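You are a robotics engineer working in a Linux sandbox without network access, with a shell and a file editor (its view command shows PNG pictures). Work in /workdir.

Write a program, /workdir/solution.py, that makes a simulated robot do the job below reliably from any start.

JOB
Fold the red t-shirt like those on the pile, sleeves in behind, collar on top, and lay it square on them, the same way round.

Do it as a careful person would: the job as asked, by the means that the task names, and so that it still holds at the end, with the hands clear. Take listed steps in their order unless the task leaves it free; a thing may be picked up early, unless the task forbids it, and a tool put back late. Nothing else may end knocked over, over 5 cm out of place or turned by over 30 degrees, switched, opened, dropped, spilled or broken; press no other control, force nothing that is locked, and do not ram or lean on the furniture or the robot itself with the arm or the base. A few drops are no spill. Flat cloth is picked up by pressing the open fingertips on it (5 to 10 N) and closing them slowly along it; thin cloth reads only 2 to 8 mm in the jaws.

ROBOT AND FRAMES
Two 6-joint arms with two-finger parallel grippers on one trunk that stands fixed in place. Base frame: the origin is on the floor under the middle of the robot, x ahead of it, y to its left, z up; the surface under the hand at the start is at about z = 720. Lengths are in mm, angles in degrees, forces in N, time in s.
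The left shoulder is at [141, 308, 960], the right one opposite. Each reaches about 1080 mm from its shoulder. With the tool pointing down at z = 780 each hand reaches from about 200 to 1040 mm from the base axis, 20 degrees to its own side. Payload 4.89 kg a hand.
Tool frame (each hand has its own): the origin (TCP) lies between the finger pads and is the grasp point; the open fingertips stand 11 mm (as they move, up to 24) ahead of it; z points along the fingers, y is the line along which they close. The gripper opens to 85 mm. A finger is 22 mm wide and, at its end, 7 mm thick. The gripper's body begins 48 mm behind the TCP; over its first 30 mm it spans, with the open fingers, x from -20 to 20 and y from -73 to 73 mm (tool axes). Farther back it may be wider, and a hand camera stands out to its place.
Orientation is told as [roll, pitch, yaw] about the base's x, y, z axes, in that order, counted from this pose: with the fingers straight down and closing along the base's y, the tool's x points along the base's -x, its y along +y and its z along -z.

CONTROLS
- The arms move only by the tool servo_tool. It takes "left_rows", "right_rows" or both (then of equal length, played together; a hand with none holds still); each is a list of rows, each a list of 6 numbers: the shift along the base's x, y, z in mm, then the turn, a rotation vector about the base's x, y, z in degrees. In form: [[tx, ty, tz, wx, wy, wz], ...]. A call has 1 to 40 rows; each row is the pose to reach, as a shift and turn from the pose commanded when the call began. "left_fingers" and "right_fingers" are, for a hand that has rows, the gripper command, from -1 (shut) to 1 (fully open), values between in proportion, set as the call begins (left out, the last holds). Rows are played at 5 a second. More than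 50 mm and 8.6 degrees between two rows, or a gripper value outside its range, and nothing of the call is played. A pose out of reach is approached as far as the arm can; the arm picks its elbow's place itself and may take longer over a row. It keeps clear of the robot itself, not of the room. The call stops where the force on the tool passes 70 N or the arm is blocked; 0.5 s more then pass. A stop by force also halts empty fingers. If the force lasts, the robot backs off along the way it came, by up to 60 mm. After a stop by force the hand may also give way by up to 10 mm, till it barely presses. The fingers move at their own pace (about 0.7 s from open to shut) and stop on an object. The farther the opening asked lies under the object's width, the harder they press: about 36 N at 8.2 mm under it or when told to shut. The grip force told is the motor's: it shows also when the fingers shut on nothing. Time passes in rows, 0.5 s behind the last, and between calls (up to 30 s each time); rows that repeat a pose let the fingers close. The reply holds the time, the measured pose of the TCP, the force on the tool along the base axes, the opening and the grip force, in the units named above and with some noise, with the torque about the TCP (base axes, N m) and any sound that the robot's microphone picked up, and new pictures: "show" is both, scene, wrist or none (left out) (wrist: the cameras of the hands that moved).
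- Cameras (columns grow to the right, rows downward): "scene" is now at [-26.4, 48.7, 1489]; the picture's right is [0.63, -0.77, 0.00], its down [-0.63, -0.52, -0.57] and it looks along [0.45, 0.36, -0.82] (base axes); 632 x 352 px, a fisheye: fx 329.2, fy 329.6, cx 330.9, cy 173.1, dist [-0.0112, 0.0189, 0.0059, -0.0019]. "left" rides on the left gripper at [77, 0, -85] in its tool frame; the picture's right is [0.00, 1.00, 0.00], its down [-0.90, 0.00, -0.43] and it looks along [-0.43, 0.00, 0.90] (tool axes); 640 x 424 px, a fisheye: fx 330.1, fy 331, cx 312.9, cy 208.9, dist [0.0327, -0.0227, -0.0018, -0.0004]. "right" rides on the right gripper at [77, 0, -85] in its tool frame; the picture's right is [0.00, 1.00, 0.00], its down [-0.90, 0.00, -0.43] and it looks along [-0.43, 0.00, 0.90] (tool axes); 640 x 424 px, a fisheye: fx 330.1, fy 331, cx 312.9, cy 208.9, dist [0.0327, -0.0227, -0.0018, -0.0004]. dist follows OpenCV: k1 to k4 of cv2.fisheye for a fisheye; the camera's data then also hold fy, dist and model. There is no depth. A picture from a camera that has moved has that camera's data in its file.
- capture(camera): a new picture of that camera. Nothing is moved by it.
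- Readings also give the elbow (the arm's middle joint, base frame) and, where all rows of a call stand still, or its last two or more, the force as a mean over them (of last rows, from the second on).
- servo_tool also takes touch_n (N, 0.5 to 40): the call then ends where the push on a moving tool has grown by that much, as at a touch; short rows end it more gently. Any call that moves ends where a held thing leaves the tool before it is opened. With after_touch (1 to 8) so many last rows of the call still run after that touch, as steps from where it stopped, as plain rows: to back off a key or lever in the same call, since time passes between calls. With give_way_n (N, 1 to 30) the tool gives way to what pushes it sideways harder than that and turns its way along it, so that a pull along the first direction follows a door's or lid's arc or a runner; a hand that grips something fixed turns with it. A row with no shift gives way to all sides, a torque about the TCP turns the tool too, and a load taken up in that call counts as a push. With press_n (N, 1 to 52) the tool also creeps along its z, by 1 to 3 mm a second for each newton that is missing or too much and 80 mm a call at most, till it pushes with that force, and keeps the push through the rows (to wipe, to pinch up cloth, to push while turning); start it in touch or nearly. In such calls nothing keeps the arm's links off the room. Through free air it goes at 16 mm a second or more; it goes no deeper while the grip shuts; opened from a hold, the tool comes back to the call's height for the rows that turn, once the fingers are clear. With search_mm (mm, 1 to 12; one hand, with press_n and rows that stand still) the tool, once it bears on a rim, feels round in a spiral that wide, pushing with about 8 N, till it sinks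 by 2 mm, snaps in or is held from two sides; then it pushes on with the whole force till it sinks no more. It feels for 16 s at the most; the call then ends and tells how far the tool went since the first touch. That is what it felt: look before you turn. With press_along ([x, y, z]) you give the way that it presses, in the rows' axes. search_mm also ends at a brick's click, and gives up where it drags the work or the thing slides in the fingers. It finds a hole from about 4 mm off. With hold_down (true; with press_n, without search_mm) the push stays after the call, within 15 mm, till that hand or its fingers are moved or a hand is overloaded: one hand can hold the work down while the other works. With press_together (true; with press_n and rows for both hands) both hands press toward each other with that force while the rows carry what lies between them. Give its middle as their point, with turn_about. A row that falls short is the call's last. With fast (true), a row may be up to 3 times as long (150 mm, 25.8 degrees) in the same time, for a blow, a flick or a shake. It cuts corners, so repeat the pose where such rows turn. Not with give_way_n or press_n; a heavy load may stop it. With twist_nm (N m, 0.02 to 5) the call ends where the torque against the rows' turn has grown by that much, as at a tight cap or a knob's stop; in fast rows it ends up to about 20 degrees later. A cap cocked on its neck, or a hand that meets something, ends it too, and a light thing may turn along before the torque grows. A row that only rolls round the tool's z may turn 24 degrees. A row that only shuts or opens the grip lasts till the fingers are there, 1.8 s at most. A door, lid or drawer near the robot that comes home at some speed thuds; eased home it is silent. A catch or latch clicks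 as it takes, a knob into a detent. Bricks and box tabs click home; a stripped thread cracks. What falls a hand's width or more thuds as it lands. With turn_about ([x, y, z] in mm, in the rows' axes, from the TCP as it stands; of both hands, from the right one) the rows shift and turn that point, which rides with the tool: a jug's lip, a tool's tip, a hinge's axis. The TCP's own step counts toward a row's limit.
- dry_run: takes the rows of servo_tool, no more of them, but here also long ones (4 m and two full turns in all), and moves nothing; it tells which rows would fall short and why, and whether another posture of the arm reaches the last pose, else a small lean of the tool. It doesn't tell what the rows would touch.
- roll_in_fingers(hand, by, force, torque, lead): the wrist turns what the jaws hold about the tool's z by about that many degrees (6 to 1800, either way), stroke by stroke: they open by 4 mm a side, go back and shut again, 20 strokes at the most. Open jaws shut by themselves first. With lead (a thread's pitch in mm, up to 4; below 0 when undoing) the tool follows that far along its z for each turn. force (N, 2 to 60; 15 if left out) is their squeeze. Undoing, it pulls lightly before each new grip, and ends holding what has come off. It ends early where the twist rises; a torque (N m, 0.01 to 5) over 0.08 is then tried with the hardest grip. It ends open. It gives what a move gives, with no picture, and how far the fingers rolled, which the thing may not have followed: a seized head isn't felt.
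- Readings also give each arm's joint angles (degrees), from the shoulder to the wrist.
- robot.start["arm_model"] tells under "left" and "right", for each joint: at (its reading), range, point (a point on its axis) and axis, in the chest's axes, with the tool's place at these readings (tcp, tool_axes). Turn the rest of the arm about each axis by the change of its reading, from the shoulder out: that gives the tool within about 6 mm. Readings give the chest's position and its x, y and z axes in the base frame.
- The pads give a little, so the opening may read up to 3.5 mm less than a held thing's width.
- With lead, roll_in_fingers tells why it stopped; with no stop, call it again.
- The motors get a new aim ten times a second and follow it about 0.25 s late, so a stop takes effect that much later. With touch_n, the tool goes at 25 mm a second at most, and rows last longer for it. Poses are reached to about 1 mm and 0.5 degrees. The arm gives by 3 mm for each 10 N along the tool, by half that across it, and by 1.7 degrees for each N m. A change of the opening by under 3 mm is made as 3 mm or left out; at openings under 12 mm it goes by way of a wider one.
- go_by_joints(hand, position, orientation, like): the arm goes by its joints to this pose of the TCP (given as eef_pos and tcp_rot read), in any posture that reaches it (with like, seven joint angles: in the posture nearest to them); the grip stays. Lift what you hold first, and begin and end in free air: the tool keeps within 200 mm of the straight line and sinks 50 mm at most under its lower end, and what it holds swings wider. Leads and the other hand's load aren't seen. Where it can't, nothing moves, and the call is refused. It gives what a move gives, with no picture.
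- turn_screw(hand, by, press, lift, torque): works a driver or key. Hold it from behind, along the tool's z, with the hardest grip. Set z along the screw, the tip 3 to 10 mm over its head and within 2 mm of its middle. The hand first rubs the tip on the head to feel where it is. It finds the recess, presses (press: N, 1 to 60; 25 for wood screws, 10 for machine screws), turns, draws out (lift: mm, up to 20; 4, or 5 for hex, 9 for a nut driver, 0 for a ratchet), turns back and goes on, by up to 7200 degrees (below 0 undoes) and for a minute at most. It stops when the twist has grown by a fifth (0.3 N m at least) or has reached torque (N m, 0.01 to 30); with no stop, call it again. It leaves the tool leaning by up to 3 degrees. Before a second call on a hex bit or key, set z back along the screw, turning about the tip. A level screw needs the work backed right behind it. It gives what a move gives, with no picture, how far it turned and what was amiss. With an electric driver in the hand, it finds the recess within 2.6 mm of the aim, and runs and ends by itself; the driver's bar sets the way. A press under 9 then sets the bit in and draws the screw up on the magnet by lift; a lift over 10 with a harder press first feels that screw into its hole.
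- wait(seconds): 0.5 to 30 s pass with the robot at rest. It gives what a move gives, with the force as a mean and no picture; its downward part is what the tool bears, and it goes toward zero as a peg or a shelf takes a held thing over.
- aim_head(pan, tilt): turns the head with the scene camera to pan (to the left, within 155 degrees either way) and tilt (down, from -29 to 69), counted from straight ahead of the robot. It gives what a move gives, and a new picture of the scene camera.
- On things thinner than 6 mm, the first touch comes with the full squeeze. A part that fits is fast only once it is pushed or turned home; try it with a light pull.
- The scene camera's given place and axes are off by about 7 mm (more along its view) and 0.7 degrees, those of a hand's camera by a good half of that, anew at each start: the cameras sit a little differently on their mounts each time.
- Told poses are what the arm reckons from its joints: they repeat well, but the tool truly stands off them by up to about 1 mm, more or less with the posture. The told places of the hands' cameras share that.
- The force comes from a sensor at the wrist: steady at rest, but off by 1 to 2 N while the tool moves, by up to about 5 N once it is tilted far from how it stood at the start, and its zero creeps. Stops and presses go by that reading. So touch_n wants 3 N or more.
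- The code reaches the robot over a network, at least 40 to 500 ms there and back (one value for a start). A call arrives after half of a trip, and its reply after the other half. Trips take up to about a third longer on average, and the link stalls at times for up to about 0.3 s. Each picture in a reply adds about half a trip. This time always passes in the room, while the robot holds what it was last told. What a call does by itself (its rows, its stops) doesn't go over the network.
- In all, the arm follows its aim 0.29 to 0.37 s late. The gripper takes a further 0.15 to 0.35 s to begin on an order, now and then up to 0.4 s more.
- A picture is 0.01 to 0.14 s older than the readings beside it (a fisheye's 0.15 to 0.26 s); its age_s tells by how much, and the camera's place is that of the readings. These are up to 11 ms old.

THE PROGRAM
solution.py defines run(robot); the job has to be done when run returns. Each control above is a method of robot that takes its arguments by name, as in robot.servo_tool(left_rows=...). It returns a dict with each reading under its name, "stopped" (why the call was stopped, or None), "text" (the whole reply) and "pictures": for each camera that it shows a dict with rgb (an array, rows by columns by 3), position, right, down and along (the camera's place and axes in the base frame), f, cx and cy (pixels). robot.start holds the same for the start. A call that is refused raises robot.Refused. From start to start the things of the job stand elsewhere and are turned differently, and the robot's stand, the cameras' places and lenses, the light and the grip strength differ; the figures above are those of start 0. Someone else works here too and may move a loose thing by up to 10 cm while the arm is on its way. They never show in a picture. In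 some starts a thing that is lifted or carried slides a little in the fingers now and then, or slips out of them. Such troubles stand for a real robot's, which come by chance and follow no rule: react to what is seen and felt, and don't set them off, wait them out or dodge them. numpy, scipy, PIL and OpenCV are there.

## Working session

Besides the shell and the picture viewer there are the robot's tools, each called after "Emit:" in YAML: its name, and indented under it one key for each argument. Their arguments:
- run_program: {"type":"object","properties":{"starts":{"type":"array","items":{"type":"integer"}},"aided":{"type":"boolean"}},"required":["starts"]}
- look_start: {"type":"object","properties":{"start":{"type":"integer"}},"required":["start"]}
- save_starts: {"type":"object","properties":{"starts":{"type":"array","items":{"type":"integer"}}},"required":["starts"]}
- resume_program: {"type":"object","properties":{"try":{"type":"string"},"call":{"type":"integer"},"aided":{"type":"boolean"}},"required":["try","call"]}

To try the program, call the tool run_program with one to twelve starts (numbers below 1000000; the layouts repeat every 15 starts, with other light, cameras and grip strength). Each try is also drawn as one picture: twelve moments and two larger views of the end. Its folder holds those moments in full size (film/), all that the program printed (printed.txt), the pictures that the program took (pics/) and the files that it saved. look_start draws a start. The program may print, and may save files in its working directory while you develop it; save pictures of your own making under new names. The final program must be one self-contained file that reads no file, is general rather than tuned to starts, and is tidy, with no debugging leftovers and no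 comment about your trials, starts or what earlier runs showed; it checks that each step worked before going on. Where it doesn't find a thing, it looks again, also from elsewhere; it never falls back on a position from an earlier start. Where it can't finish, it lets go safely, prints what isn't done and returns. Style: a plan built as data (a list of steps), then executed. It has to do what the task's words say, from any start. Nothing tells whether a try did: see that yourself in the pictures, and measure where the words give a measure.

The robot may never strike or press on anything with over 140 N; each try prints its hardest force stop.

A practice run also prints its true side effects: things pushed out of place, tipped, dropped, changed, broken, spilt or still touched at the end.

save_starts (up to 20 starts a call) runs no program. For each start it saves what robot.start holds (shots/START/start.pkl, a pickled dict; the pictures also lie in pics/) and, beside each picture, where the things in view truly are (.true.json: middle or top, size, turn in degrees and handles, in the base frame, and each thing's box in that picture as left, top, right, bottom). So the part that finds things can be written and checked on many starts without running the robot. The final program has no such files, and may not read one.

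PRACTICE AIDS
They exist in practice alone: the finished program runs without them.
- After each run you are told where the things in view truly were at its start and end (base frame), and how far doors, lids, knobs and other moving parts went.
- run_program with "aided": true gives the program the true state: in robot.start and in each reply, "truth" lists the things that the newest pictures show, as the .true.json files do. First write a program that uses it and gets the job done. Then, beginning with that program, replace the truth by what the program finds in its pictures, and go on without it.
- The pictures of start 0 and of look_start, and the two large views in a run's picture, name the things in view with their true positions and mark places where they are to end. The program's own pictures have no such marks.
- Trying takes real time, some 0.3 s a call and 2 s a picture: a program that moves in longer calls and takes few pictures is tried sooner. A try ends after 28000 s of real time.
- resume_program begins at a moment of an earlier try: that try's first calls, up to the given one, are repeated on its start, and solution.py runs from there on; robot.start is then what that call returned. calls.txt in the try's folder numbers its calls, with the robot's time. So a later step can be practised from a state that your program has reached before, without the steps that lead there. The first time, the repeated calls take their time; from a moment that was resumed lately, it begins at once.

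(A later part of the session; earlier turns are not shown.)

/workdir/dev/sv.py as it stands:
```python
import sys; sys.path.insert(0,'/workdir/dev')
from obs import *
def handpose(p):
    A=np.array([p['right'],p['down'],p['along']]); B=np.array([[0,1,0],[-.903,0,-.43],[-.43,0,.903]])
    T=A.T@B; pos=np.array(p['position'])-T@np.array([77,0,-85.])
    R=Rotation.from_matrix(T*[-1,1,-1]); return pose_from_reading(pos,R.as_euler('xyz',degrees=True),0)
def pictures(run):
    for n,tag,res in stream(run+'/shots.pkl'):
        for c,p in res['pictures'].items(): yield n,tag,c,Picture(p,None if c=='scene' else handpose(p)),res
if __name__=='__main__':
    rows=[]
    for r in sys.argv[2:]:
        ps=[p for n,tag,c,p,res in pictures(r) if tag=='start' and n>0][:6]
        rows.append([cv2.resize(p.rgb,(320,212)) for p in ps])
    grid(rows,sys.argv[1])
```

```bash
cd /workdir && cat dev/ed.py dev/build.py dev/full.py dev/rec.py dev/mockall.sh; cat dev/mock.py; cat dev/k18.py; ls runs 2>/dev/null | tail -5; ls
```

```text
def sub(f,a,b):
    f='/workdir/src/'+[n for n in __import__('os').listdir('/workdir/src') if n.startswith(str(f))][0] if isinstance(f,int) else f
    s=open(f).read(); assert s.count(a)==1,(f,a,s.count(a)); open(f,'w').write(s.replace(a,b))
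def between(f,a,b,new):
    f='/workdir/src/'+[n for n in __import__('os').listdir('/workdir/src') if n.startswith(str(f))][0] if isinstance(f,int) else f
    s=open(f).read(); assert s.count(a)==1,(f,a,s.count(a)); i=s.index(a); j=len(s) if b is None else s.index(b,i+1); open(f,'w').write(s[:i]+new+s[j:])
"""build.py [dev file] [run:call[:var]]... : solution.py = src (+ recorder + dev file + resume contexts)"""
import sys,glob,re,pickle,ast,numpy as np
src=''.join(open(f).read() for f in sorted(glob.glob('/workdir/src/*.py')))
if len(sys.argv)>1:
    src+=open('/workdir/dev/rec.py').read(); ctx=[]
    for a in sys.argv[2:]:
        run,call,*var=a.split(':'); L=open(f'/workdir/runs/{run}/log.txt').read(); call=int(call)
        m=re.search(rf'^CTX {call} (.*)',L,re.M)
        if m: c=ast.literal_eval(m.group(1))
        else:
            sys.path.insert(0,'/workdir/dev'); from sv import *
            allp=[q for q in pictures('/workdir/runs/'+run) if q[0]<30]; E=Eyes.__new__(Eyes); E.room=Room({}); M=E.mat([q[3] for q in allp if q[1]=='start' and q[0]>0][:6])
            t=[t for q in allp for t in q[4].get('truth',[]) if 'teal' in t['name']][0]
            err=eval(re.search(r'^cal (.*)',L,re.M).group(1),{'array':list}); T=[o[3] for o in observations('/workdir/runs/'+run) if o[1]==call][0]
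            at=[float(x) for x in re.search(rf'^#{call-2} .*\|l (\S+) (\S+) (\S+)',L,re.M).groups()]
            c=dict(at=at,error=err,mat=[*M.origin.round().tolist(),float(bearing(M.forward)),*M.size.round().tolist()],pile=[*t['centre'][:2],t['yaw']+90,216,175],near=T['centre'][:2])
        c['var']=eval(f'dict({":".join(var)})'); ctx.append(c)
    S=pickle.load(open('/workdir/shots/0/start.pkl','rb'))
    src+=f"\nCTX={ctx!r}\nARM_MODEL={S['arm_model']!r}\n"+open(sys.argv[1]).read()
open('/workdir/solution.py','w').write(src)

CAP=560
_run=run
def run(robot):
    robot=Rec(robot); guarded(lambda:_run(robot))

# ======== practice only
import pickle, time, sys, traceback
_log=open('log.txt','w'); _obs=open('obs.pkl','wb'); np.set_printoptions(precision=1,suppress=True,linewidth=200)
def log(*a): print(*a,file=_log,flush=True)
class Rec:
    def __init__(s,robot):
        global REC; REC=s
        s._r=robot; s.start=robot.start; s.Refused=robot.Refused; s.tag='start'; s.t0=time.time(); s.n=0; s.truth=None; s.t=robot.start.get('t'); s.all={}
        s.f=open('shots.pkl','wb'); s.keep('start',robot.start)
    def keep(s,name,res):
        for t in res.get('truth') or []:
            s.all[t['name']]=t
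            if 'red' in t['name']: s.truth=t
        if res.get('pictures'): pickle.dump((s.n,s.tag,res),s.f); s.f.flush()
    def __getattr__(s,name):
        def call(**k):
            res=getattr(s._r,name)(**k)
            if name=='dry_run': log('   dry:',res['text'][:400].replace('\n',' / ')); return res
            s.n+=1; s.keep(name,res); s.t=res.get('t',s.t)
            if 'left_eef_pos' in res:
                o=' '.join(f'{a}={round(v,2) if isinstance(v,float) else v}' for a,v in k.items() if 'rows' not in a and a!='fast').replace('_fingers','')
                f=lambda v:' '.join(f'{x:.0f}' for x in v)
                st=res['stopped'] or ''
                log(f"#{s.n} [{time.time()-s.t0:.0f}] t={res['t']} n={max([len(v) for a,v in k.items() if 'rows' in a] or [0])} {o} {'touch' if 'as much as' in st else 'STOP '+st[:200] if st else ''}",
                    *[f"|{h[0]} {f(res[h+'_eef_pos'][:2])} {res[h+'_eef_pos'][2]} r {f(res[h+'_tcp_rot'])} F {f(res[h+'_force'])} w{res[h+'_gripper_width']}" for h in HANDS if h+'_rows' in k])
                extra=[l for l in res['text'].split('\n') if not l.startswith(('t:','left_','right_','chest','head','stopped')) and 'joints allow' not in l and l.strip() and 'picture' not in l]
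                if extra: log('     ',' / '.join(extra)[:300])
            return res
        return call
_LAST=[]
def _keep(cls):
    init=cls.__init__
    def f(s,pictures,*a): init(s,pictures,*a); s.pictures=pictures
    cls.__init__=f
_keep(TopView)
class Late(BaseException): pass
def _fmt(x):
    if isinstance(x,Rectangle): return f'R({x.origin.round(1)} {bearing(x.forward):.1f} {x.size.round(1)})'
    if isinstance(x,Frame): return f'F({x.origin.round(1)} {bearing(x.forward):.1f})'
    if isinstance(x,tuple): return '('+' '.join(map(_fmt,x))+')'
    if isinstance(x,(float,np.floating)): return f'{x:.2f}'
    if isinstance(x,np.ndarray): return str(x) if x.size<7 else ''
    return str(x) if isinstance(x,(int,str,np.bool_,type(None))) else ''
def _trace(cls,name,tag=True):
    f=getattr(cls,name)
    def g(s,*a,**k):
        if tag: REC.tag=name; log('>>',name,*map(_fmt,a))
        try: r=f(s,*a,**k)
        except Trouble as e: log('!! trouble in',name,e); raise
        if r is not None or not tag: log('  =',name,_fmt(r))
        return r
    setattr(cls,name,g)
def _looked(f):
    def g(s,*a,**k):
        r=f(s,*a,**k); sh=s.shirt; T=REC.truth
        log('OBS',REC.tag,REC.n,sh.middle,'area',sh.area,'print',sh.print_area,{k:v for k,v in (T or {}).items() if k not in('name','corners','box')})
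        pickle.dump((REC.tag,REC.n,[vars(p) for p in sh.view.pictures],T,dict(z=sh.view.z,middle=sh.middle,pile=s.room.pile.corners(),top=s.room.pile_top)),_obs); _obs.flush()
        F=lambda f:None if f is None else [*f.origin.round(1).tolist(),round(float(bearing(f.forward)),2),*getattr(f,'size',np.zeros(0)).round(1).tolist()]
        log('CTX',REC.n,dict(at=s.hands.at['left'][:3].round().tolist(),right=s.hands.at['right'][:3].round().tolist(),error={h:v.round(2).tolist() for h,v in s.eyes.error.items()},mat=F(s.room.mat),pile=F(s.room.pile),top=float(s.room.pile_top),near=sh.middle.round().tolist(),z=float(sh.view.z),frame=F(s.frame),laid=F(s.laid),moves=[m and m.__func__.label for m in s.moves]))
        if REC.t>CAP: raise Late()
        return r
    return g
CAP=1e9
Job.look=_looked(Job.look)
for _n in [n for n in vars(Job) if not n.endswith(('room','plan')) and n.startswith(('hold_','fold_','turn_','survey','draw_','stack','stop_','shove_','return_','route_','lift','take_','inspect','smooth','square'))]: _trace(Job,_n); getattr(Job,_n).label=_n
for _c,_ns in ((Job,'neck flat_frame folded'),(Eyes,'mat pile has_moved spot_pile'),(Handling,'feel_height put_down'),(Hands,'can_follow'),(Pattern,'find_sleeve'),(Outline,'edge')):
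    for _n in _ns.split(): _trace(_c,_n,False)
_fh=Pattern.find_hem
def _find_hem(o): r=_fh(o); log('  = find_hem',_fmt(r)); return r
Pattern.find_hem=staticmethod(_find_hem)
_pu=Handling.push
def _push(s,sh,*a): log('  push',_fmt(sh.piles[0]),'->',_fmt(sh.piles[-1]),a); r=_pu(s,sh,*a); return r
Handling.push=_push
def resumed(robot):
    """a Job for a resumed try, from the embedded context"""
    now=robot.wait(seconds=0.5); c=min(CTX,key=lambda c:norm(np.array(c['at'])-now['left_eef_pos'])+norm(np.array(c.get('right',now['right_eef_pos']))-now['right_eef_pos'])); log('context',c)
    p=dict(rgb=np.zeros((9,9,3),'u1'),position=np.zeros(3),right=[1,0,0],down=[0,1,0],along=[0,0,1],f=9,cx=4,cy=4)
    robot.start=dict(now,arm_model=ARM_MODEL,pictures={h:p for h in (*HANDS,'scene')}); robot.start['chest position']=[0,0,960.]
    J=Job(robot); J.eyes.mount={h:np.array([77.,0,-85]) for h in HANDS}; J.eyes.error={h:np.array(v) for h,v in c['error'].items()}
    R=lambda q:q and (Rectangle(q[:2],heading(q[2]),*q[3:]) if q[3:] else Frame(q[:2],heading(q[2]))); J.room.set_mat(R(c['mat'])); J.room.pile=R(c['pile']); J.room.pile_top=c.get('top',762.)
    J.frame,J.laid=R(c.get('frame')),R(c.get('laid')); J.moves=[m and getattr(J,m) for m in c.get('moves',[])]
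    return J,c
def guarded(f):
    try: f()
    except Late: log('LATE'); print('late')
    except Exception: log(traceback.format_exc()); print(traceback.format_exc()[-600:])
    log('TRUTH',{k:(t['centre'],t.get('yaw')) for k,t in REC.all.items()}); print('t',REC.t)
#!/bin/bash
# mockall.sh starts... : two at a time
export OMP_NUM_THREADS=1 OPENBLAS_NUM_THREADS=1
printf '%s\n' "$@" | xargs -P2 -I{} sh -c 'python3 /workdir/dev/mock.py {} > /tmp/mock/out{}.txt 2>&1'
for s in "$@"; do cat /tmp/mock/out$s.txt | sed 's/   spread//g' | tr '\n' ' ' | sed 's/   tight/\n   tight/g; s/The folded shirt lies on the pile./OK/' | cut -c1-${W:-230}; echo; done
"""kinematic stand-in for the robot: catches crashes and bad rows; the cloth never moves"""
import pickle,json,sys,os,numpy as np,cv2
from scipy.spatial.transform import Rotation as Rot
sys.path.insert(0,'/workdir/dev'); from cam import Cam
class Refused(Exception): pass
class Mock:
    Refused=Refused
    def __init__(s,i,G):
        i%=15
        s.G=G; s.start=pickle.load(open(f'/workdir/shots/{i}/start.pkl','rb')); th={}
        for c in ('scene','left','right'):
            for t in json.load(open(f'/workdir/shots/{i}/pics/000_{c}.true.json'))['things']: th[t['name']]=t
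        if len(th)<2: th['t']={'name':'folded teal t-shirt','centre':{8:[218,-753,751],11:[173,-756,751]}[i%15],'yaw':{8:-145,11:-111}[i%15]}
        s.start['truth']=s.truth=list(th.values()); s.t=0; s.st=dict(s.start); s.arm={h:G['Arm'](s.start['arm_model'][h],np.array([0,0,960.])) for h in ('left','right')}
        s.P={h:np.array(s.start[h+'_eef_pos']) for h in s.arm}; s.R={h:Rot.from_euler('xyz',s.start[h+'_tcp_rot'],degrees=True) for h in s.arm}
        s.P0,s.R0=dict(s.P),dict(s.R); s.start0=dict(s.start); s.yaw={h:0. for h in s.arm}; s.w={h:85. for h in s.arm}; s.worst=99
        s.room=G['Room'](s.arm)
        m=np.array(s.truth[0]['centre'][:2]); rot=i in(2,8,11)
        s.ang=-44.5 if rot else 0; s.mc={0:(637,245),1:(588,-4),2:(482,-350),3:(592,-8),4:(592,-10),5:(682,194),6:(594,90),7:(641,41),8:(380,-393),9:(645,-9),10:(632,42),11:(406,-496),12:(685,94),13:(588,41),14:(570,-20)}[i%15]
        s.paint(None)
    def paint(s,poly):
        im=np.full((1400,1400,3),170,np.uint8); px=lambda q:((np.array(q)+[900,1400])/2)[...,::-1].astype(np.int32)
        def rect(c,a,l,w):
            f=s.G['heading'](a); g=s.G['left_of'](f); return np.array([c+f*l/2*x+g*w/2*y for x,y in((1,1),(1,-1),(-1,-1),(-1,1))])
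        cv2.fillPoly(im,[px(rect(np.array(s.mc),s.ang,800,1200))],(80,120,165)); t=s.truth[1]
        cv2.fillPoly(im,[px(s.G['Frame'](t['centre'][:2],s.G['heading'](t['yaw']+90)).at(*(1.06*np.array([(-108,88),(92,88),(108,52),(93,0),(108,-52),(92,-88),(-108,-88)])).T))],(70,180,180))
        cv2.fillPoly(im,[px(np.array(s.truth[0]['corners'])[:,:2] if poly is None else poly)],(200,70,60)); s.im=im
        if poly is not None and getattr(s,'face',0): cv2.circle(im,tuple(px(np.mean(poly,0)).tolist()),18,(240,235,230),-1)
    def pic(s,c):
        p=dict(s.start['pictures'][c])
        if c!='scene':
            D=s.R[c]*s.R0[c].inv(); p['position']=s.P[c]+D.apply(p['position']-s.P0[c])
            for k in('right','down','along'): p[k]=D.apply(p[k])
        C=Cam(p); h,w=C.rgb.shape[:2]; uv=np.stack(np.meshgrid(np.arange(w),np.arange(h)),-1); q=C.on_plane(uv,getattr(s,'zp',722))
        p['rgb']=cv2.remap(s.im,((q[...,1]+1400)/2).astype('f'),((q[...,0]+900)/2).astype('f'),1); return p
    def capture(s,camera): return {'pictures':{camera:s.pic(camera)},'truth':s.truth,'stopped':None,'text':''}
    def reply(s,show=None,stop=None):
        r=dict(s.start); r['t']=round(s.t,1); r['pictures']={}; r['stopped']=stop; r['text']=''
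        for h in s.arm:
            r[h+'_eef_pos']=s.P[h].round(1).tolist(); r[h+'_tcp_rot']=s.R[h].as_euler('xyz',degrees=True).tolist(); r[h+'_gripper_width']=s.w[h]
            r[h+'_joint angles']=[0]*6+[s.arm[h].side*s.yaw[h]]; r['truth']=s.truth
            if show in('wrist','both'): r['pictures'][h]=s.pic(h)
        if show in('scene','both'): r['pictures']['scene']=s.pic('scene')
        return r
    def aim_head(s,**k): return s.reply('scene')
    def wait(s,seconds): s.t+=seconds; return s.reply()
    def dry_run(s,**k):
        P={h:np.array([s.G['pose_from_reading'](s.P[h]+q[:3],(Rot.from_rotvec(q[3:],degrees=True)*s.R[h]).as_euler('xyz',degrees=True),s.yaw[h]) for q in np.array(k[h+'_rows'])]) for h in s.arm if h+'_rows' in k}
        assert all(len(p)<=40 for p in P.values()); r=s.room.for_hands(P).min(); return {'text':f'{r:.0f} '+('would fall short' if r<-15 else 'ok')+str({h:np.linalg.norm(p[:,4:],axis=1).max().round() for h,p in P.items()})}
    def servo_tool(s,show=None,fast=False,**k):
        json.dumps(k); poses={}; n=0; stop=None
        for h in s.arm:
            if h+'_fingers' in k:
                assert h+'_rows' in k and abs(k[h+'_fingers'])<=1; s.w[h]=max(4.,(k[h+'_fingers']+1)*42.5)
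            rows=np.array(k.get(h+'_rows',[[0]*6]),float); assert 1<=len(rows)<=40; n=max(n,len(rows))
            a=np.vstack([np.zeros(6),rows]); R=Rot.from_rotvec(a[:,3:],degrees=True)
            if np.linalg.norm(np.diff(a[:,:3],axis=0),axis=1).max()>50*(1+2*fast) or np.degrees((R[1:]*R[:-1].inv()).magnitude().max())>8.6*(1+2*fast): raise Refused('step')
            ps=[]
            for q,r in zip(rows,R[1:]):
                p=s.G['pose_from_reading'](s.P[h]+q[:3],(r*s.R[h]).as_euler('xyz',degrees=True),s.yaw[h]); s.yaw[h]=p[3]; ps.append(p)
            s.P[h]=s.P[h]+rows[-1,:3]; s.R[h]=R[-1]*s.R[h]; poses[h]=np.array(ps)
        for h in poses:
            if 'touch_n' in k and np.linalg.norm(s.P[h][:2]-s.truth[1]['centre'][:2])<110: s.P[h][2]=max(s.P[h][2],787)
        if 'touch_n' in k: stop='stopped in row 1 (x hand): the force on the tool changed by as much as was asked'
        r=s.room.for_hands(poses).min()
        if r<-12:
            i=np.argmin(s.room.for_hands(poses)); B=[s.arm[h].balls(poses[h][min(i,len(poses[h])-1)]) for h in s.arm]; g=np.linalg.norm(B[0][0][:,None]-B[1][0][None],axis=-1)-s.G['Arm'].RADII[:,None]-s.G['Arm'].RADII
            print('   tight',round(r),round(s.t),s.G['REC'].tag,'row',i,n,'gap',round(g.min()),np.array(np.unravel_index(g.argmin(),g.shape)),[(round(b[1]),round(s.room._round_arm(b[0]))) for b in B],[p[min(i,len(p)-1)].round().astype(int).tolist() for p in poses.values()])
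        s.t+=n/5+.8; return s.reply(show,stop)

def hook(G,M):
    """ideal cloth: repaint the shirt after each handling step"""
    H,Pn,Frame=G['Handling'],G['Pattern'],G['Frame']; half=np.array([Pn.HEM,Pn.ARMPIT,Pn.CUFF,Pn.TIP,Pn.HORN,Pn.NAPE]); flat=np.vstack([half,half[-2::-1]*(1,-1)])
    def show(poly): M.poly=np.array(poly); M.paint(M.poly)
    def refl(P,a,n): d=(P-a)@n; return P-2*np.maximum(d,0)[:,None]*n
    def dense(P): return G['resampled'](np.vstack([P,P[:1]]),5.)
    def union(P,a,n):
        im=np.zeros((3000,3000),'u1'); d=(P-a)@n
        for Q in (P-np.maximum(d,0)[:,None]*n, P-(d+np.maximum(d,0))[:,None]*n): cv2.fillPoly(im,[(Q+1500).astype('i')],1)
        im=cv2.morphologyEx(im,cv2.MORPH_OPEN,np.ones((5,5),'u1'))
        return max(cv2.findContours(im,cv2.RETR_EXTERNAL,cv2.CHAIN_APPROX_NONE)[0],key=len)[::4,0]-1500.
    M.show=show; M.flat=flat
    f0=H.lay_out
    def lay_out(s,*a,**k):
        fr=f0(s,*a,**k); M.zp=722; M.head=-fr.forward; M.par=M.which*np.sign(M.head[1]); M.which=1; print('   out',fr.origin.round(),G['bearing'](-fr.forward).round(),end=';'); M.face=0; show(fr.at(*np.array([(-15,0),(300,110),(470,0),(330,-110)]).T)); return fr
    H.lay_out=lay_out; f1=H.spread; f9=H.let_go
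    def let_go(s,*a):
        if len(s.taken)==2: s.took=[s.taken[h][:2] for h in ('left','right')]; M.held=[s.hands.at[h][:2] for h in ('left','right')]
        return f9(s,*a)
    H.let_go=let_go
    def spread(s,shirt,grips,span,drop,*a,**k):
        fr=f1(s,shirt,grips,span,drop,*a,**k); print('   spread',span,fr.origin.round(),G['bearing'](fr.forward).round(),end=';')
        if span>=460: M.face=int(fr.forward[0]*M.par>0); M.sg=np.sign(G['left_of'](fr.forward)[1]*M.head[1])
        else: M.face^=int((shirt.points.mean(0)-(grips[0][0]+grips[1][0])/2)@G['left_of'](grips[0][0]-grips[1][0])*(fr.forward@G['left_of'](M.held[0]-M.held[1]))*np.sign((s.took[0]-s.took[1])@(grips[0][0]-grips[1][0]))<0)
        if span<330: show(fr.at(*(flat-(19,0)).T))
        elif span<460: show(fr.at(*np.array([(-15,235),(50,235),(60,160),(320,160),(320,-160),(60,-160),(50,-235),(-15,-235)]).T))
        else:
            sg=M.sg; a,b=Pn.HEM*(1.,sg),Pn.TIP*(1,-sg); u=G['unit'](b-a); n=G['left_of'](u); n*=-np.sign(n@(Pn.NAPE-a)); Q=union(dense(flat),a,n)-(a+b)/2
            show(fr.at(-Q@n,sg*Q@u))
        return fr
    H.spread=spread; f4=H.follow
    def follow(s,shirt,opening,track,*a,**k):
        f4(s,shirt,opening,track,*a,**k); n=-G['heading'](track[0,3]-90)
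        if track[-1,2]>760: M.face=1; M.zp=776; t=M.truth[1]; M.show(s.room.pile.at(*np.array([(-114,98),(97,98),(114,54),(100,0),(114,-54),(97,-98),(-114,-98)]).T))
        elif len(track)>20: show(G['Frame'](track[-1,:2],G['heading'](track[-1,3]-90)).at(*np.array([(-27,95),(185,95),(202,54),(188,0),(202,-54),(185,-95),(-27,-95)]).T))
        else: show(union(dense(M.poly),track[0,:2]-4*n,n)+(track[-1,:2]-track[0,:2])+8*n)
    H.follow=follow; f5=H.push
    def push(s,shove,loaded):
        f5(s,shove,loaded); a,b=shove.piles[0],shove.piles[-1]; t=M.truth[1]; t['centre']=[*b.at(*a.local(np.array(t['centre'][:2]))),751]; t['yaw']+=G['bearing'](b.forward)-G['bearing'](a.forward)
        print('   push',loaded,b.origin.round(),round(G['bearing'](b.forward)),end=';'); show(b.at(*a.local(M.poly).T) if loaded else M.poly)
    H.push=push
if __name__=='__main__':
    os.makedirs(f'/tmp/mock/{os.getpid()}',exist_ok=True); os.chdir(f'/tmp/mock/{os.getpid()}')
    for a in sys.argv[1:]:
        i=int(a.split(':')[0]); G={}; exec(compile(open('/workdir/solution.py').read(),'/workdir/solution.py','exec'),G); print('start',a); M=Mock(i,G); M.which=1-2*(i//15%2); hook(G,M)
        if ':' in a:
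            c=G['CTX'][int(a.split(':')[1])]; M.P['left']=np.array(c['at'],float); M.P['right']=np.array(c.get('right',[500,-400,1200.]),float); M.face=1
            f=c.get('frame'); M.show((G['Frame'](f[:2],G['heading'](f[2])) if f else G['Frame'](np.array(c['near'])-(180,0),(1,0))).at(*np.clip(M.flat,[-9,-92],[999,92]).T))
        t0=__import__('time').process_time(); G['run'](M); L=open('log.txt').read(); print('stops',L.count('>> stop_over'),*__import__('re').findall(r'haul merit (\S+)',L),'cpu',round(__import__('time').process_time()-t0)); os.system(f'cp log.txt ../log{i}.txt 2>/dev/null')
import sys; sys.path.insert(0,'/workdir/dev'); from h3 import *
np.set_printoptions(precision=0,suppress=True,linewidth=220)
J=job(0); R=J.room; H=J.hands
H.at={'left':pose_from_reading([716,433,846],[0,12,-3],0),'right':pose_from_reading([346,448,845],[12,9,-2],0)}
goals={'left':pose_from_reading([435,367,1220],[-11,6,29],30),'right':pose_from_reading([462,86,1220],[16,-6,29],30)}
print('now',R.for_hands(H.at),'goal',R.for_hands(goals))
rest={h:R.rest_pose(h) for h in HANDS}
routes=[[goals], *([{hand: goals[hand]} for hand in order] for order in (HANDS, HANDS[::-1])),*([{b: rest[b]}, {a: goals[a]}, {b: goals[b]}] for a, b in (HANDS, HANDS[::-1])), [rest, goals]]
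for route,floor in itertools.product(routes,(850,1000)):
    at=dict(H.at); o=[]
    for st in route:
        leg={h:H.swing(h,at[h],g,floor) for h,g in st.items()}; o.append((list(st),R.for_hands({**at,**leg}).round().astype(int).tolist())); at.update(st)
    print(floor,o)
for name,a in (('stuck30',{'left':goals['left'],'right':pose_from_reading([387,371,927.6],[13,6,4],0)}),('stuck36',{'left':pose_from_reading([462,345,1220],[-11,6,26],0),'right':pose_from_reading([410,363,930],[14,6,2],0)})):
    B={h:arms[h].balls(a[h])[0] for h in a}; g=norm(B['left'][:,None]-B['right'][None])-Arm.RADII[:,None]-Arm.RADII; i=np.unravel_index(g.argmin(),g.shape); print(name,R.for_hands(a),i,B['left'][i[0]],B['right'][i[1]])
025_start38
025_start39
025_start41
025_start44
025_start56
dev
old
pics
runs
shots
solution.py
src
start0
view
```

```bash
cd /workdir && cp -r src old/src_f && cat dev/sm.py && python3 dev/sm.py $(ls runs | grep ^025) | cut -c1-900
```

```text
import sys,re
for r in sys.argv[1:]:
    L=open(f'/workdir/runs/{r}/log.txt').read().split('\n'); out=[]; t=0
    for l in L:
        m=re.match(r'#\d+ \[(\d+)\] t=([\d.]+)',l)
        if m: t=float(m.group(2))
        if l.startswith('>> '): out.append(l.split()[1].replace('hold_by_','').replace('_onto_pile','').replace('draw_out','draw').replace('fold_side','side'))
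        elif l.startswith('OBS'): m=re.search(r"'lies_open': ([\d.]+)",l); out[-1]+=f"#{l.split()[2]}"+(f"({float(m.group(1))*100:.0f})" if m else '')
        elif l.startswith('!!'):
            s='!'+' '.join(l.split()[4:])[:44]+'!'
            if not out[-1].startswith(s): out.append(s)
        elif 'has_moved True' in l: out.append('MOVED')
        elif ' STOP ' in l: out.append('STOP['+l.split(' STOP ')[1][:70]+']')
    print(r.split('start')[1],f't={t:.0f}:',' '.join(out)); print()
30 t=578: survey#27(24) return_pile draw#37(51) ends#54(67) sleeves#72(73) hem#86(85) hem#100(84) hem#114(89) side !an arm did not get where it was sent!#131(74) return_pile draw#141(43) ends#161(69) sleeves#178(81) hem#192(88) side !an arm did not get where it was sent!#209(72) return_pile draw#220(45) ends#234(63)

31 t=569: survey#26(24) return_pile draw#36(45) ends#53(63) sleeves#70(72) hem#84(87) side#98(73) !the side is not folded straight!#103(73) return_pile draw#113(46) ends#130(39) draw#140(41) ends#157(66) sleeves#174(71) hem#188(89) side#202(71) side#214(52) stack !something sticks out of the folded shirt!#219(52) return_pile draw#229(44) draw#239(42) draw#249(41) draw#259(41) draw#269(45) ends#286(68)

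32 t=572: survey#26(24) return_pile draw#36(50) ends#53(66) sleeves#67(67) hem#81(85) hem#98(82) draw#108(38) draw#118(34) ends#135(57) sleeves#152(72) hem#166(89) draw#176(43) draw#186(48) ends#200(68) sleeves#217(71) hem#231(89) side#243(74) side#257(55)

34 t=563: survey#26(24) return_pile draw#36(47) ends#50(64) sleeves#67(70) hem#81(81) hem#95(81) hem#109(83) draw#119(39) ends#136(56) sleeves#153(75) hem#167(89) draw#177(32) draw#188(36) sleeves#205(90) hem#219(87) side#235(72) side#247(54) stack#262(30)

35 t=287: survey#26(24) return_pile draw#36(47) ends#53(59) sleeves#70(68) hem#84(89) side#98(74) side#110(52) stack#125(30) inspect return_pile return_pile

36 t=354: survey#26(24) return_pile draw#36(44) ends#50(73) hem#64(89) side#79(74) !the side is not folded straight!#84(74) return_pile draw#94(43) ends#111(63) sleeves#128(74) hem#142(88) side !an arm did not get where it was sent! return_pile

37 t=580: survey#26(24) return_pile draw#36(43) ends#53(59) sleeves#70(68) hem#84(88) side#99(70) side#111(49) stack#126(30) inspect !something sticks out of the folded shirt!#131(30) return_pile take_off_pile#147(29) draw#157(32) draw#167(38) draw#177(48) sleeves#194(56) sleeves#212(71) hem#226(86) side#240(73)

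38 t=564: survey#26(24) return_pile draw#36(46) draw#46(36) draw#56(37) ends#73(64) sleeves#90(70) hem#104(90) side#116(73) side#130(50) stack route_to_berth shove_pile#151(31) inspect !the collar does not show in the middle on to!#156(31) return_pile shove_pile STOP[stopped in row 14 (right hand): the force on the tool passed its limit]#167(31) shove_pile STOP[stopped in row 22 (right hand): the force on the tool passed its limit]#178(31) shove_pile !no hand gets behind the pile! take_off_pile#190(31) sleeves#207(56) draw#217(39) ends#237(60) sleeves STOP[stopped in row 7 (right hand): the force on the tool passed its limit ] !a move with the shirt was stopped, or the sh!#253(44) draw#263(32) ends#280(39)

39 t=203: survey#26(24) return_pile draw#36(45) ends#50(69) hem#64(90) side#77(73) side#89(52) stack#104(30) inspect return_pile return_pile

41 t=568: survey#26(24) return_pile draw#36(43) draw#46(32) draw#56(37) draw#69(34) draw#79(36) ends#99(63) sleeves#116(70) hem#130(86) hem#144(83) draw#154(43) draw#164(43) ends#181(65) sleeves#198(71) hem#212(81) hem#226(87) side#238(70) side#250(52)

44 t=354: survey#26(24) return_pile draw#36(42) draw#46(50) ends#63(61) sleeves#80(86) hem#94(86) hem#108(84) side#122(71) side#134(50) stack#149(29) inspect return_pile return_pile

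56 t=411: survey#26(24) return_pile draw#36(50) ends#53(65) sleeves#70(66) hem#84(84) hem#98(88) side#110(72) side#122(52) stack route_to_berth shove_pile STOP[stopped in row 11 (right hand): the force on the tool passed its limit] route_to_berth shove_pile route_to_berth shove_pile#157(33) inspect return_pile shove_pile#165(33) shove_pile#173(33) shove_pile#181(33) return_pile
```

```bash
cd /workdir && cat dev/k19.py; cat dev/hh.py; cat dev/seq.py; cat dev/h3.py; cat dev/y4.py
```

```text
import sys,re,ast; sys.path.insert(0,'/workdir/dev')
from sv import *
names=['hem','hem','slv','slv','neck']; Pn=Pattern()
for r in sys.argv[1:]:
    L=open(f'/workdir/runs/{r}/log.txt').read(); O=list(observations('runs/'+r))
    for i,(tag,n,ps,T) in enumerate(O):
        if not T or (i and n-O[i-1][1]<7): continue
        c=ast.literal_eval(re.search(rf'^CTX {n} (.*)',L,re.M).group(1))
        K=np.array([*T['own_corners'],T['neck']])[:,:2]
        if tag=='draw_out':
            sh=Shirt(TopView(ps,np.array(c['near']),480,c['z'],2.)); o=sh.outline
            f=heading(c['laid'][2]) if c.get('laid') else None
            who=lambda p:f"{names[norm(K-p).argmin()]}{norm(K-p).argmin()} {norm(K-p).min():3.0f} bulk {sh.bulk(p):.2f}"
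            at=np.array([float(x) for x in re.findall(r'= draw_out F\(\[\s*(\S+)\s+(\S+?)\s*\] (\S+)\)',L[:L.index(f'CTX {n} ')])[-1]])
            head=o.farthest(-heading(at[2])); tail=o.ring[np.argmax(norm(o.ring-head))]
            nx=O[i+1] if i+1<len(O) else None
            print('D',r[2:3]+':'+r[-2:],f'{n:3d} len {norm(head-tail):.0f} head',who(head),'| tail',who(tail),'->',nx and (nx[0][:12],nx[3]['lies_open']))
        if tag=='hold_by_hem':
            sh=Shirt(TopView(ps,np.array(c['near']),480,c['z'],2.)); o=sh.outline; b,s=Pattern.find_hem(o); F=Pn.refit(o,b,Pn.chosen(('neck','shoulder')))
            print('H',r[2:3]+':'+r[-2:],f"{n:3d} true L {norm(K[4]-K[:2].mean(0)):.0f} W {norm(K[0]-K[1]):.0f} score {s:.2f} nape",b.local(F.at(*Pattern.NAPE)).round(),'area',round(sh.area/1000),'sleeve',round(Pn.find_sleeve(o)[1],2))
"""hh.py out RUN... : before/after each hem hold"""
import sys,re,ast; sys.path.insert(0,'/workdir/dev')
from sv import *
ims=[]
for r in sys.argv[2:]:
    O=list(observations('runs/'+r))
    for i,(tag,n,ps,T) in enumerate(O):
        if tag!='hold_by_hem' or n-O[i-1][1]<7: continue
        face=[]
        for o in (O[i-1],O[i]):
            face.append(Shirt(TopView(o[2],np.array(o[3]['centre'][:2]),400,727,2.)).print_area>1000)
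        C=np.array(T['own_corners'])[:,:2]; neck=np.array(T['neck'][:2]); mid=np.array(T['centre'][:2])
        f=unit(neck-C[:2].mean(0)); F=Frame(neck,f); a=np.arange(30,-450,-2.); c=np.arange(220,-220,-2.); pts=F.at(a[:,None]+0*c,c[None]+0*a[:,None]); v=TopView(ps,mid,400,727,1.5)
        im=cv2.remap(v.rgb,v.cells(pts)[...,::-1].astype('f4'),None,cv2.INTER_LINEAR)
        for q in C[:2]: l=F.local(q); cv2.circle(im,(int(110-l[1]/2),int(15-l[0]/2)),2,(0,255,255),-1)
        cv2.putText(im,f"{r.split('start')[1]}#{n} {O[i-1][0][8:11]} {'FLIP' if face[0]!=face[1] else ''} {bearing(f):.0f} L{norm(neck-C[:2].mean(0)):.0f}",(2,12),0,.42,(255,255,255)); ims.append(im)
grid([ims[i:i+8] for i in range(0,len(ims),8)],sys.argv[1])
import sys; sys.path.insert(0,'/workdir/dev')
from obs import *
half=float(sys.argv[2]); cell=float(sys.argv[3]); per=int(sys.argv[4]); ims=[]; flat=[]
for r in sys.argv[5:]:
    r,*sel=r.split(':'); row=[]
    for tag,n,ps,T in observations('runs/'+r):
        if sel and not any(tag.startswith(s) for s in sel[0].split(',')): continue
        z=T['centre'][2] if T else 724
        row.append(tile(ps,T,f"{r.split('start')[1]} {tag[:14]} #{n} {T['lies_open'] if T else ''}",half,cell,z)[0])
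    if per<0: flat+=row
    else: ims+=[row[i:i+per] for i in range(0,len(row),per)]
if per<0: ims=[flat[i:i-per] for i in range(0,len(flat),-per)]
grid(ims,sys.argv[1])
exec(open('/workdir/dev/h1.py').read().split("if __name__")[0])
MAT={0:(637,245),1:(588,-4),2:(482,-350),3:(592,-8),4:(592,-10),5:(682,194),6:(594,90),7:(641,41),8:(380,-393),9:(645,-9),10:(632,42),11:(406,-496),12:(685,94),13:(588,41),14:(570,-20)}
PILE={0:(822,-91,5),1:(580,-341,-6),2:(384,-684,-55),3:(609,-300,-2),4:(598,-295,12),5:(826,-187,13),6:(719,-170,-15),7:(587,-323,-25),8:(218,-753,-55),9:(692,-231,10),10:(767,-275,21),11:(173,-756,-21),12:(799,-127,35),13:(605,-297,24),14:(718,-277,33)}
def job(i): return setup((*MAT[i],45.5 if i in(2,8,11) else 90),PILE[i])
def rooms(J,track,offsets):
    return J.handling.ways_along(np.vstack([track,track[-1]+np.r_[-40*unit(track[-1,4:]),0,0,0,0]]),offsets)
def why(J,g):
    R=J.room; B={h:arms[h].balls(g[h]) for h in g}; np.set_printoptions(linewidth=220,suppress=True,precision=0)
    for h in g: print('   ',h,'reach',B[h][1].round().astype(int),'\n      wall',R._round_arm(B[h][0]).round().astype(int),'\n      lean',norm(g[h][:,4:]).round().astype(int))
    if len(g)==2:
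        gaps=norm(B['left'][0][:,:,None]-B['right'][0][:,None])-Arm.RADII[:,None]-Arm.RADII-10; print('      gaps',gaps.min((1,2)).round().astype(int),np.unravel_index(gaps.argmin(),gaps.shape))
if __name__=='__main__':
    for i in map(int,sys.argv[1:]):
        J=job(i); P=J.room.pile; o=rooms(J,lift_track(Frame(np.array(MAT[i])+(0,40),(1,0)),P,762),(70,-70))
        print(i,len(o),[(round(r),g['right'][-1,4:].round().tolist()) for r,g in o[:4]])
        if o[0][0]<3: why(J,o[0][1])
VAR={}
def run(robot):
    robot=Rec(robot); J,c=resumed(robot); VAR.update(c['var']); guarded(lambda:trial(robot,J,c))
def trial(robot,J,c):
    J.look(np.array(c['near']),z=c['z']); steps=plan(J); left=carry_out(J,steps[:VAR.get('until',9)],VAR.get('step',4)); print([s.name for s in left])
    log('FINAL',_fmt(J.room.pile))
CAP=VAR.get('cap',1e9)
_put=Handling.put_down
def _stop(s): _put(s); raise Late()
Handling.put_down=_stop
```

```bash
cd /workdir && rm -f view/*.png; python3 dev/hh.py view/a.png $(ls runs | grep ^025) && python3 dev/k19.py $(ls runs | grep ^025)
```

```text
D 5:30  37 len 474 head slv3  29 bulk 0.26 | tail hem1   3 bulk 0.31 -> ('hold_by_ends', 0.67)
H 5:30  86 true L 376 W 307 score 0.92 nape [381.   3.] area 125 sleeve 0.91
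H 5:30 100 true L 401 W 276 score 0.88 nape [379.   3.] area 123 sleeve 0.68
H 5:30 114 true L 410 W 284 score 0.94 nape [392.  -0.] area 130 sleeve 0.96
D 5:30 141 len 469 head hem0  23 bulk 0.19 | tail slv2   2 bulk 0.34 -> ('hold_by_ends', 0.69)
H 5:30 192 true L 419 W 299 score 0.92 nape [401.  -7.] area 129 sleeve 0.72
D 5:30 220 len 500 head hem1   3 bulk 0.21 | tail slv3   6 bulk 0.32 -> ('hold_by_ends', 0.63)
D 5:31  36 len 461 head slv3  42 bulk 0.26 | tail hem1   1 bulk 0.30 -> ('hold_by_ends', 0.63)
H 5:31  84 true L 373 W 294 score 0.80 nape [403.  18.] area 130 sleeve 0.74
D 5:31 113 len 503 head slv2  13 bulk 0.18 | tail hem0   8 bulk 0.29 -> ('hold_by_ends', 0.39)
D 5:31 140 len 505 head hem1   9 bulk 0.20 | tail slv3   5 bulk 0.28 -> ('hold_by_ends', 0.66)
H 5:31 188 true L 384 W 285 score 0.83 nape [398.   1.] area 134 sleeve 0.94
D 5:31 229 len 421 head neck4  50 bulk 0.26 | tail hem1  12 bulk 0.25 -> ('draw_out', 0.42)
D 5:31 239 len 425 head hem0  43 bulk 0.33 | tail neck4  26 bulk 0.39 -> ('draw_out', 0.41)
D 5:31 249 len 431 head neck4  21 bulk 0.31 | tail hem1  11 bulk 0.30 -> ('draw_out', 0.41)
D 5:31 259 len 417 head hem1 129 bulk 0.34 | tail neck4  47 bulk 0.31 -> ('draw_out', 0.45)
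D 5:31 269 len 510 head hem1   3 bulk 0.21 | tail slv3   4 bulk 0.31 -> ('hold_by_ends', 0.68)
D 5:32  36 len 461 head slv3  53 bulk 0.22 | tail hem1   3 bulk 0.31 -> ('hold_by_ends', 0.66)
H 5:32  81 true L 378 W 307 score 0.97 nape [397.  -3.] area 132 sleeve 0.89
H 5:32  98 true L 393 W 289 score 0.79 nape [384.   6.] area 126 sleeve 0.67
D 5:32 108 len 427 head slv2  24 bulk 0.35 | tail hem0  12 bulk 0.36 -> ('draw_out', 0.34)
D 5:32 118 len 467 head hem0  16 bulk 0.25 | tail slv2  55 bulk 0.35 -> ('hold_by_ends', 0.57)
H 5:32 166 true L 420 W 294 score 0.96 nape [410.  -9.] area 138 sleeve 0.82
D 5:32 176 len 415 head slv3  53 bulk 0.32 | tail hem1   7 bulk 0.28 -> ('draw_out', 0.48)
D 5:32 186 len 509 head hem1   6 bulk 0.20 | tail slv3   8 bulk 0.31 -> ('hold_by_ends', 0.68)
H 5:32 231 true L 423 W 308 score 0.92 nape [414.  11.] area 137 sleeve 0.7
D 5:34  36 len 462 head slv3  23 bulk 0.26 | tail hem1   6 bulk 0.30 -> ('hold_by_ends', 0.64)
H 5:34  81 true L 361 W 295 score 0.87 nape [377. -11.] area 120 sleeve 0.72
H 5:34  95 true L 388 W 279 score 0.87 nape [372. -17.] area 119 sleeve 0.69
H 5:34 109 true L 403 W 261 score 0.82 nape [384.  -4.] area 122 sleeve 0.72
D 5:34 119 len 475 head slv2  25 bulk 0.29 | tail hem0   5 bulk 0.27 -> ('hold_by_ends', 0.56)
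H 5:34 167 true L 420 W 315 score 0.95 nape [401. -15.] area 130 sleeve 0.71
D 5:34 177 len 380 head slv3  49 bulk 0.29 | tail slv2   3 bulk 0.34 -> ('draw_out', 0.36)
D 5:34 188 len 490 head slv2   2 bulk 0.18 | tail hem0   5 bulk 0.29 -> ('hold_by_slee', 0.9)
H 5:34 219 true L 419 W 313 score 0.96 nape [402.  -9.] area 130 sleeve 0.71
D 5:35  36 len 470 head slv3  31 bulk 0.27 | tail hem1   2 bulk 0.31 -> ('hold_by_ends', 0.59)
H 5:35  84 true L 413 W 308 score 0.93 nape [408.   6.] area 135 sleeve 0.7
D 5:36  36 len 464 head slv3  40 bulk 0.26 | tail slv2   9 bulk 0.31 -> ('hold_by_ends', 0.73)
H 5:36  64 true L 419 W 309 score 0.95 nape [414.  -7.] area 138 sleeve 0.71
D 5:36  94 len 487 head hem0  32 bulk 0.25 | tail slv2   5 bulk 0.30 -> ('hold_by_ends', 0.63)
H 5:36 142 true L 405 W 288 score 0.94 nape [421.  -7.] area 139 sleeve 0.8
D 5:37  36 len 444 head slv3  29 bulk 0.27 | tail hem1   3 bulk 0.31 -> ('hold_by_ends', 0.59)
H 5:37  84 true L 375 W 301 score 0.91 nape [390.   0.] area 132 sleeve 0.98
D 5:37 157 len 347 head slv3  70 bulk 0.31 | tail slv2  42 bulk 0.33 -> ('draw_out', 0.38)
D 5:37 167 len 426 head hem0  65 bulk 0.28 | tail neck4  38 bulk 0.41 -> ('draw_out', 0.48)
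D 5:37 177 len 482 head slv3  80 bulk 0.29 | tail hem1   5 bulk 0.30 -> ('hold_by_slee', 0.56)
H 5:37 226 true L 420 W 304 score 0.95 nape [404.  11.] area 129 sleeve 0.72
D 5:38  36 len 419 head slv3  39 bulk 0.37 | tail hem1   5 bulk 0.30 -> ('draw_out', 0.36)
D 5:38  46 len 436 head hem1   7 bulk 0.20 | tail slv3  31 bulk 0.32 -> ('draw_out', 0.37)
D 5:38  56 len 476 head slv3  30 bulk 0.23 | tail hem1   9 bulk 0.27 -> ('hold_by_ends', 0.64)
H 5:38 104 true L 391 W 277 score 0.94 nape [397.  -1.] area 135 sleeve 0.92
D 5:38 217 len 517 head slv2  12 bulk 0.13 | tail hem0  14 bulk 0.29 -> ('hold_by_ends', 0.6)
D 5:38 263 len 473 head hem0   2 bulk 0.24 | tail slv2  27 bulk 0.27 -> ('hold_by_ends', 0.39)
D 5:39  36 len 466 head slv3  39 bulk 0.22 | tail slv2  17 bulk 0.28 -> ('hold_by_ends', 0.69)
H 5:39  64 true L 421 W 307 score 0.93 nape [415. -10.] area 141 sleeve 0.72
D 5:41  36 len 438 head slv3  45 bulk 0.30 | tail hem1   3 bulk 0.31 -> ('draw_out', 0.32)
D 5:41  46 len 440 head hem1   3 bulk 0.22 | tail neck4  70 bulk 0.35 -> ('draw_out', 0.37)
D 5:41  56 len 436 head neck4  92 bulk 0.34 | tail hem1   6 bulk 0.27 -> ('draw_out', 0.34)
D 5:41  69 len 351 head slv3  80 bulk 0.41 | tail hem1   5 bulk 0.29 -> ('draw_out', 0.36)
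D 5:41  79 len 488 head slv2  28 bulk 0.19 | tail hem0   1 bulk 0.30 -> ('hold_by_ends', 0.63)
H 5:41 130 true L 381 W 306 score 0.86 nape [386.   5.] area 130 sleeve 0.94
H 5:41 144 true L 400 W 275 score 0.91 nape [391.   1.] area 127 sleeve 0.71
D 5:41 154 len 418 head slv3  74 bulk 0.33 | tail hem1  20 bulk 0.30 -> ('draw_out', 0.43)
D 5:41 164 len 485 head hem1  15 bulk 0.19 | tail slv3   5 bulk 0.30 -> ('hold_by_ends', 0.65)
H 5:41 212 true L 373 W 278 score 0.91 nape [386.   8.] area 123 sleeve 0.74
H 5:41 226 true L 392 W 246 score 0.78 nape [406. -18.] area 131 sleeve 0.74
D 5:44  36 len 410 head slv3  45 bulk 0.28 | tail hem1   3 bulk 0.31 -> ('draw_out', 0.5)
D 5:44  46 len 498 head hem1   5 bulk 0.19 | tail slv3  10 bulk 0.39 -> ('hold_by_ends', 0.61)
H 5:44  94 true L 375 W 308 score 0.90 nape [389.   5.] area 130 sleeve 0.96
H 5:44 108 true L 391 W 295 score 0.91 nape [393.   6.] area 128 sleeve 0.73
D 5:56  36 len 452 head slv3  31 bulk 0.25 | tail hem1   2 bulk 0.31 -> ('hold_by_ends', 0.65)
H 5:56  84 true L 377 W 293 score 0.87 nape [383.  -4.] area 124 sleeve 0.95
H 5:56  98 true L 411 W 260 score 0.77 nape [409. -19.] area 131 sleeve 0.88
```

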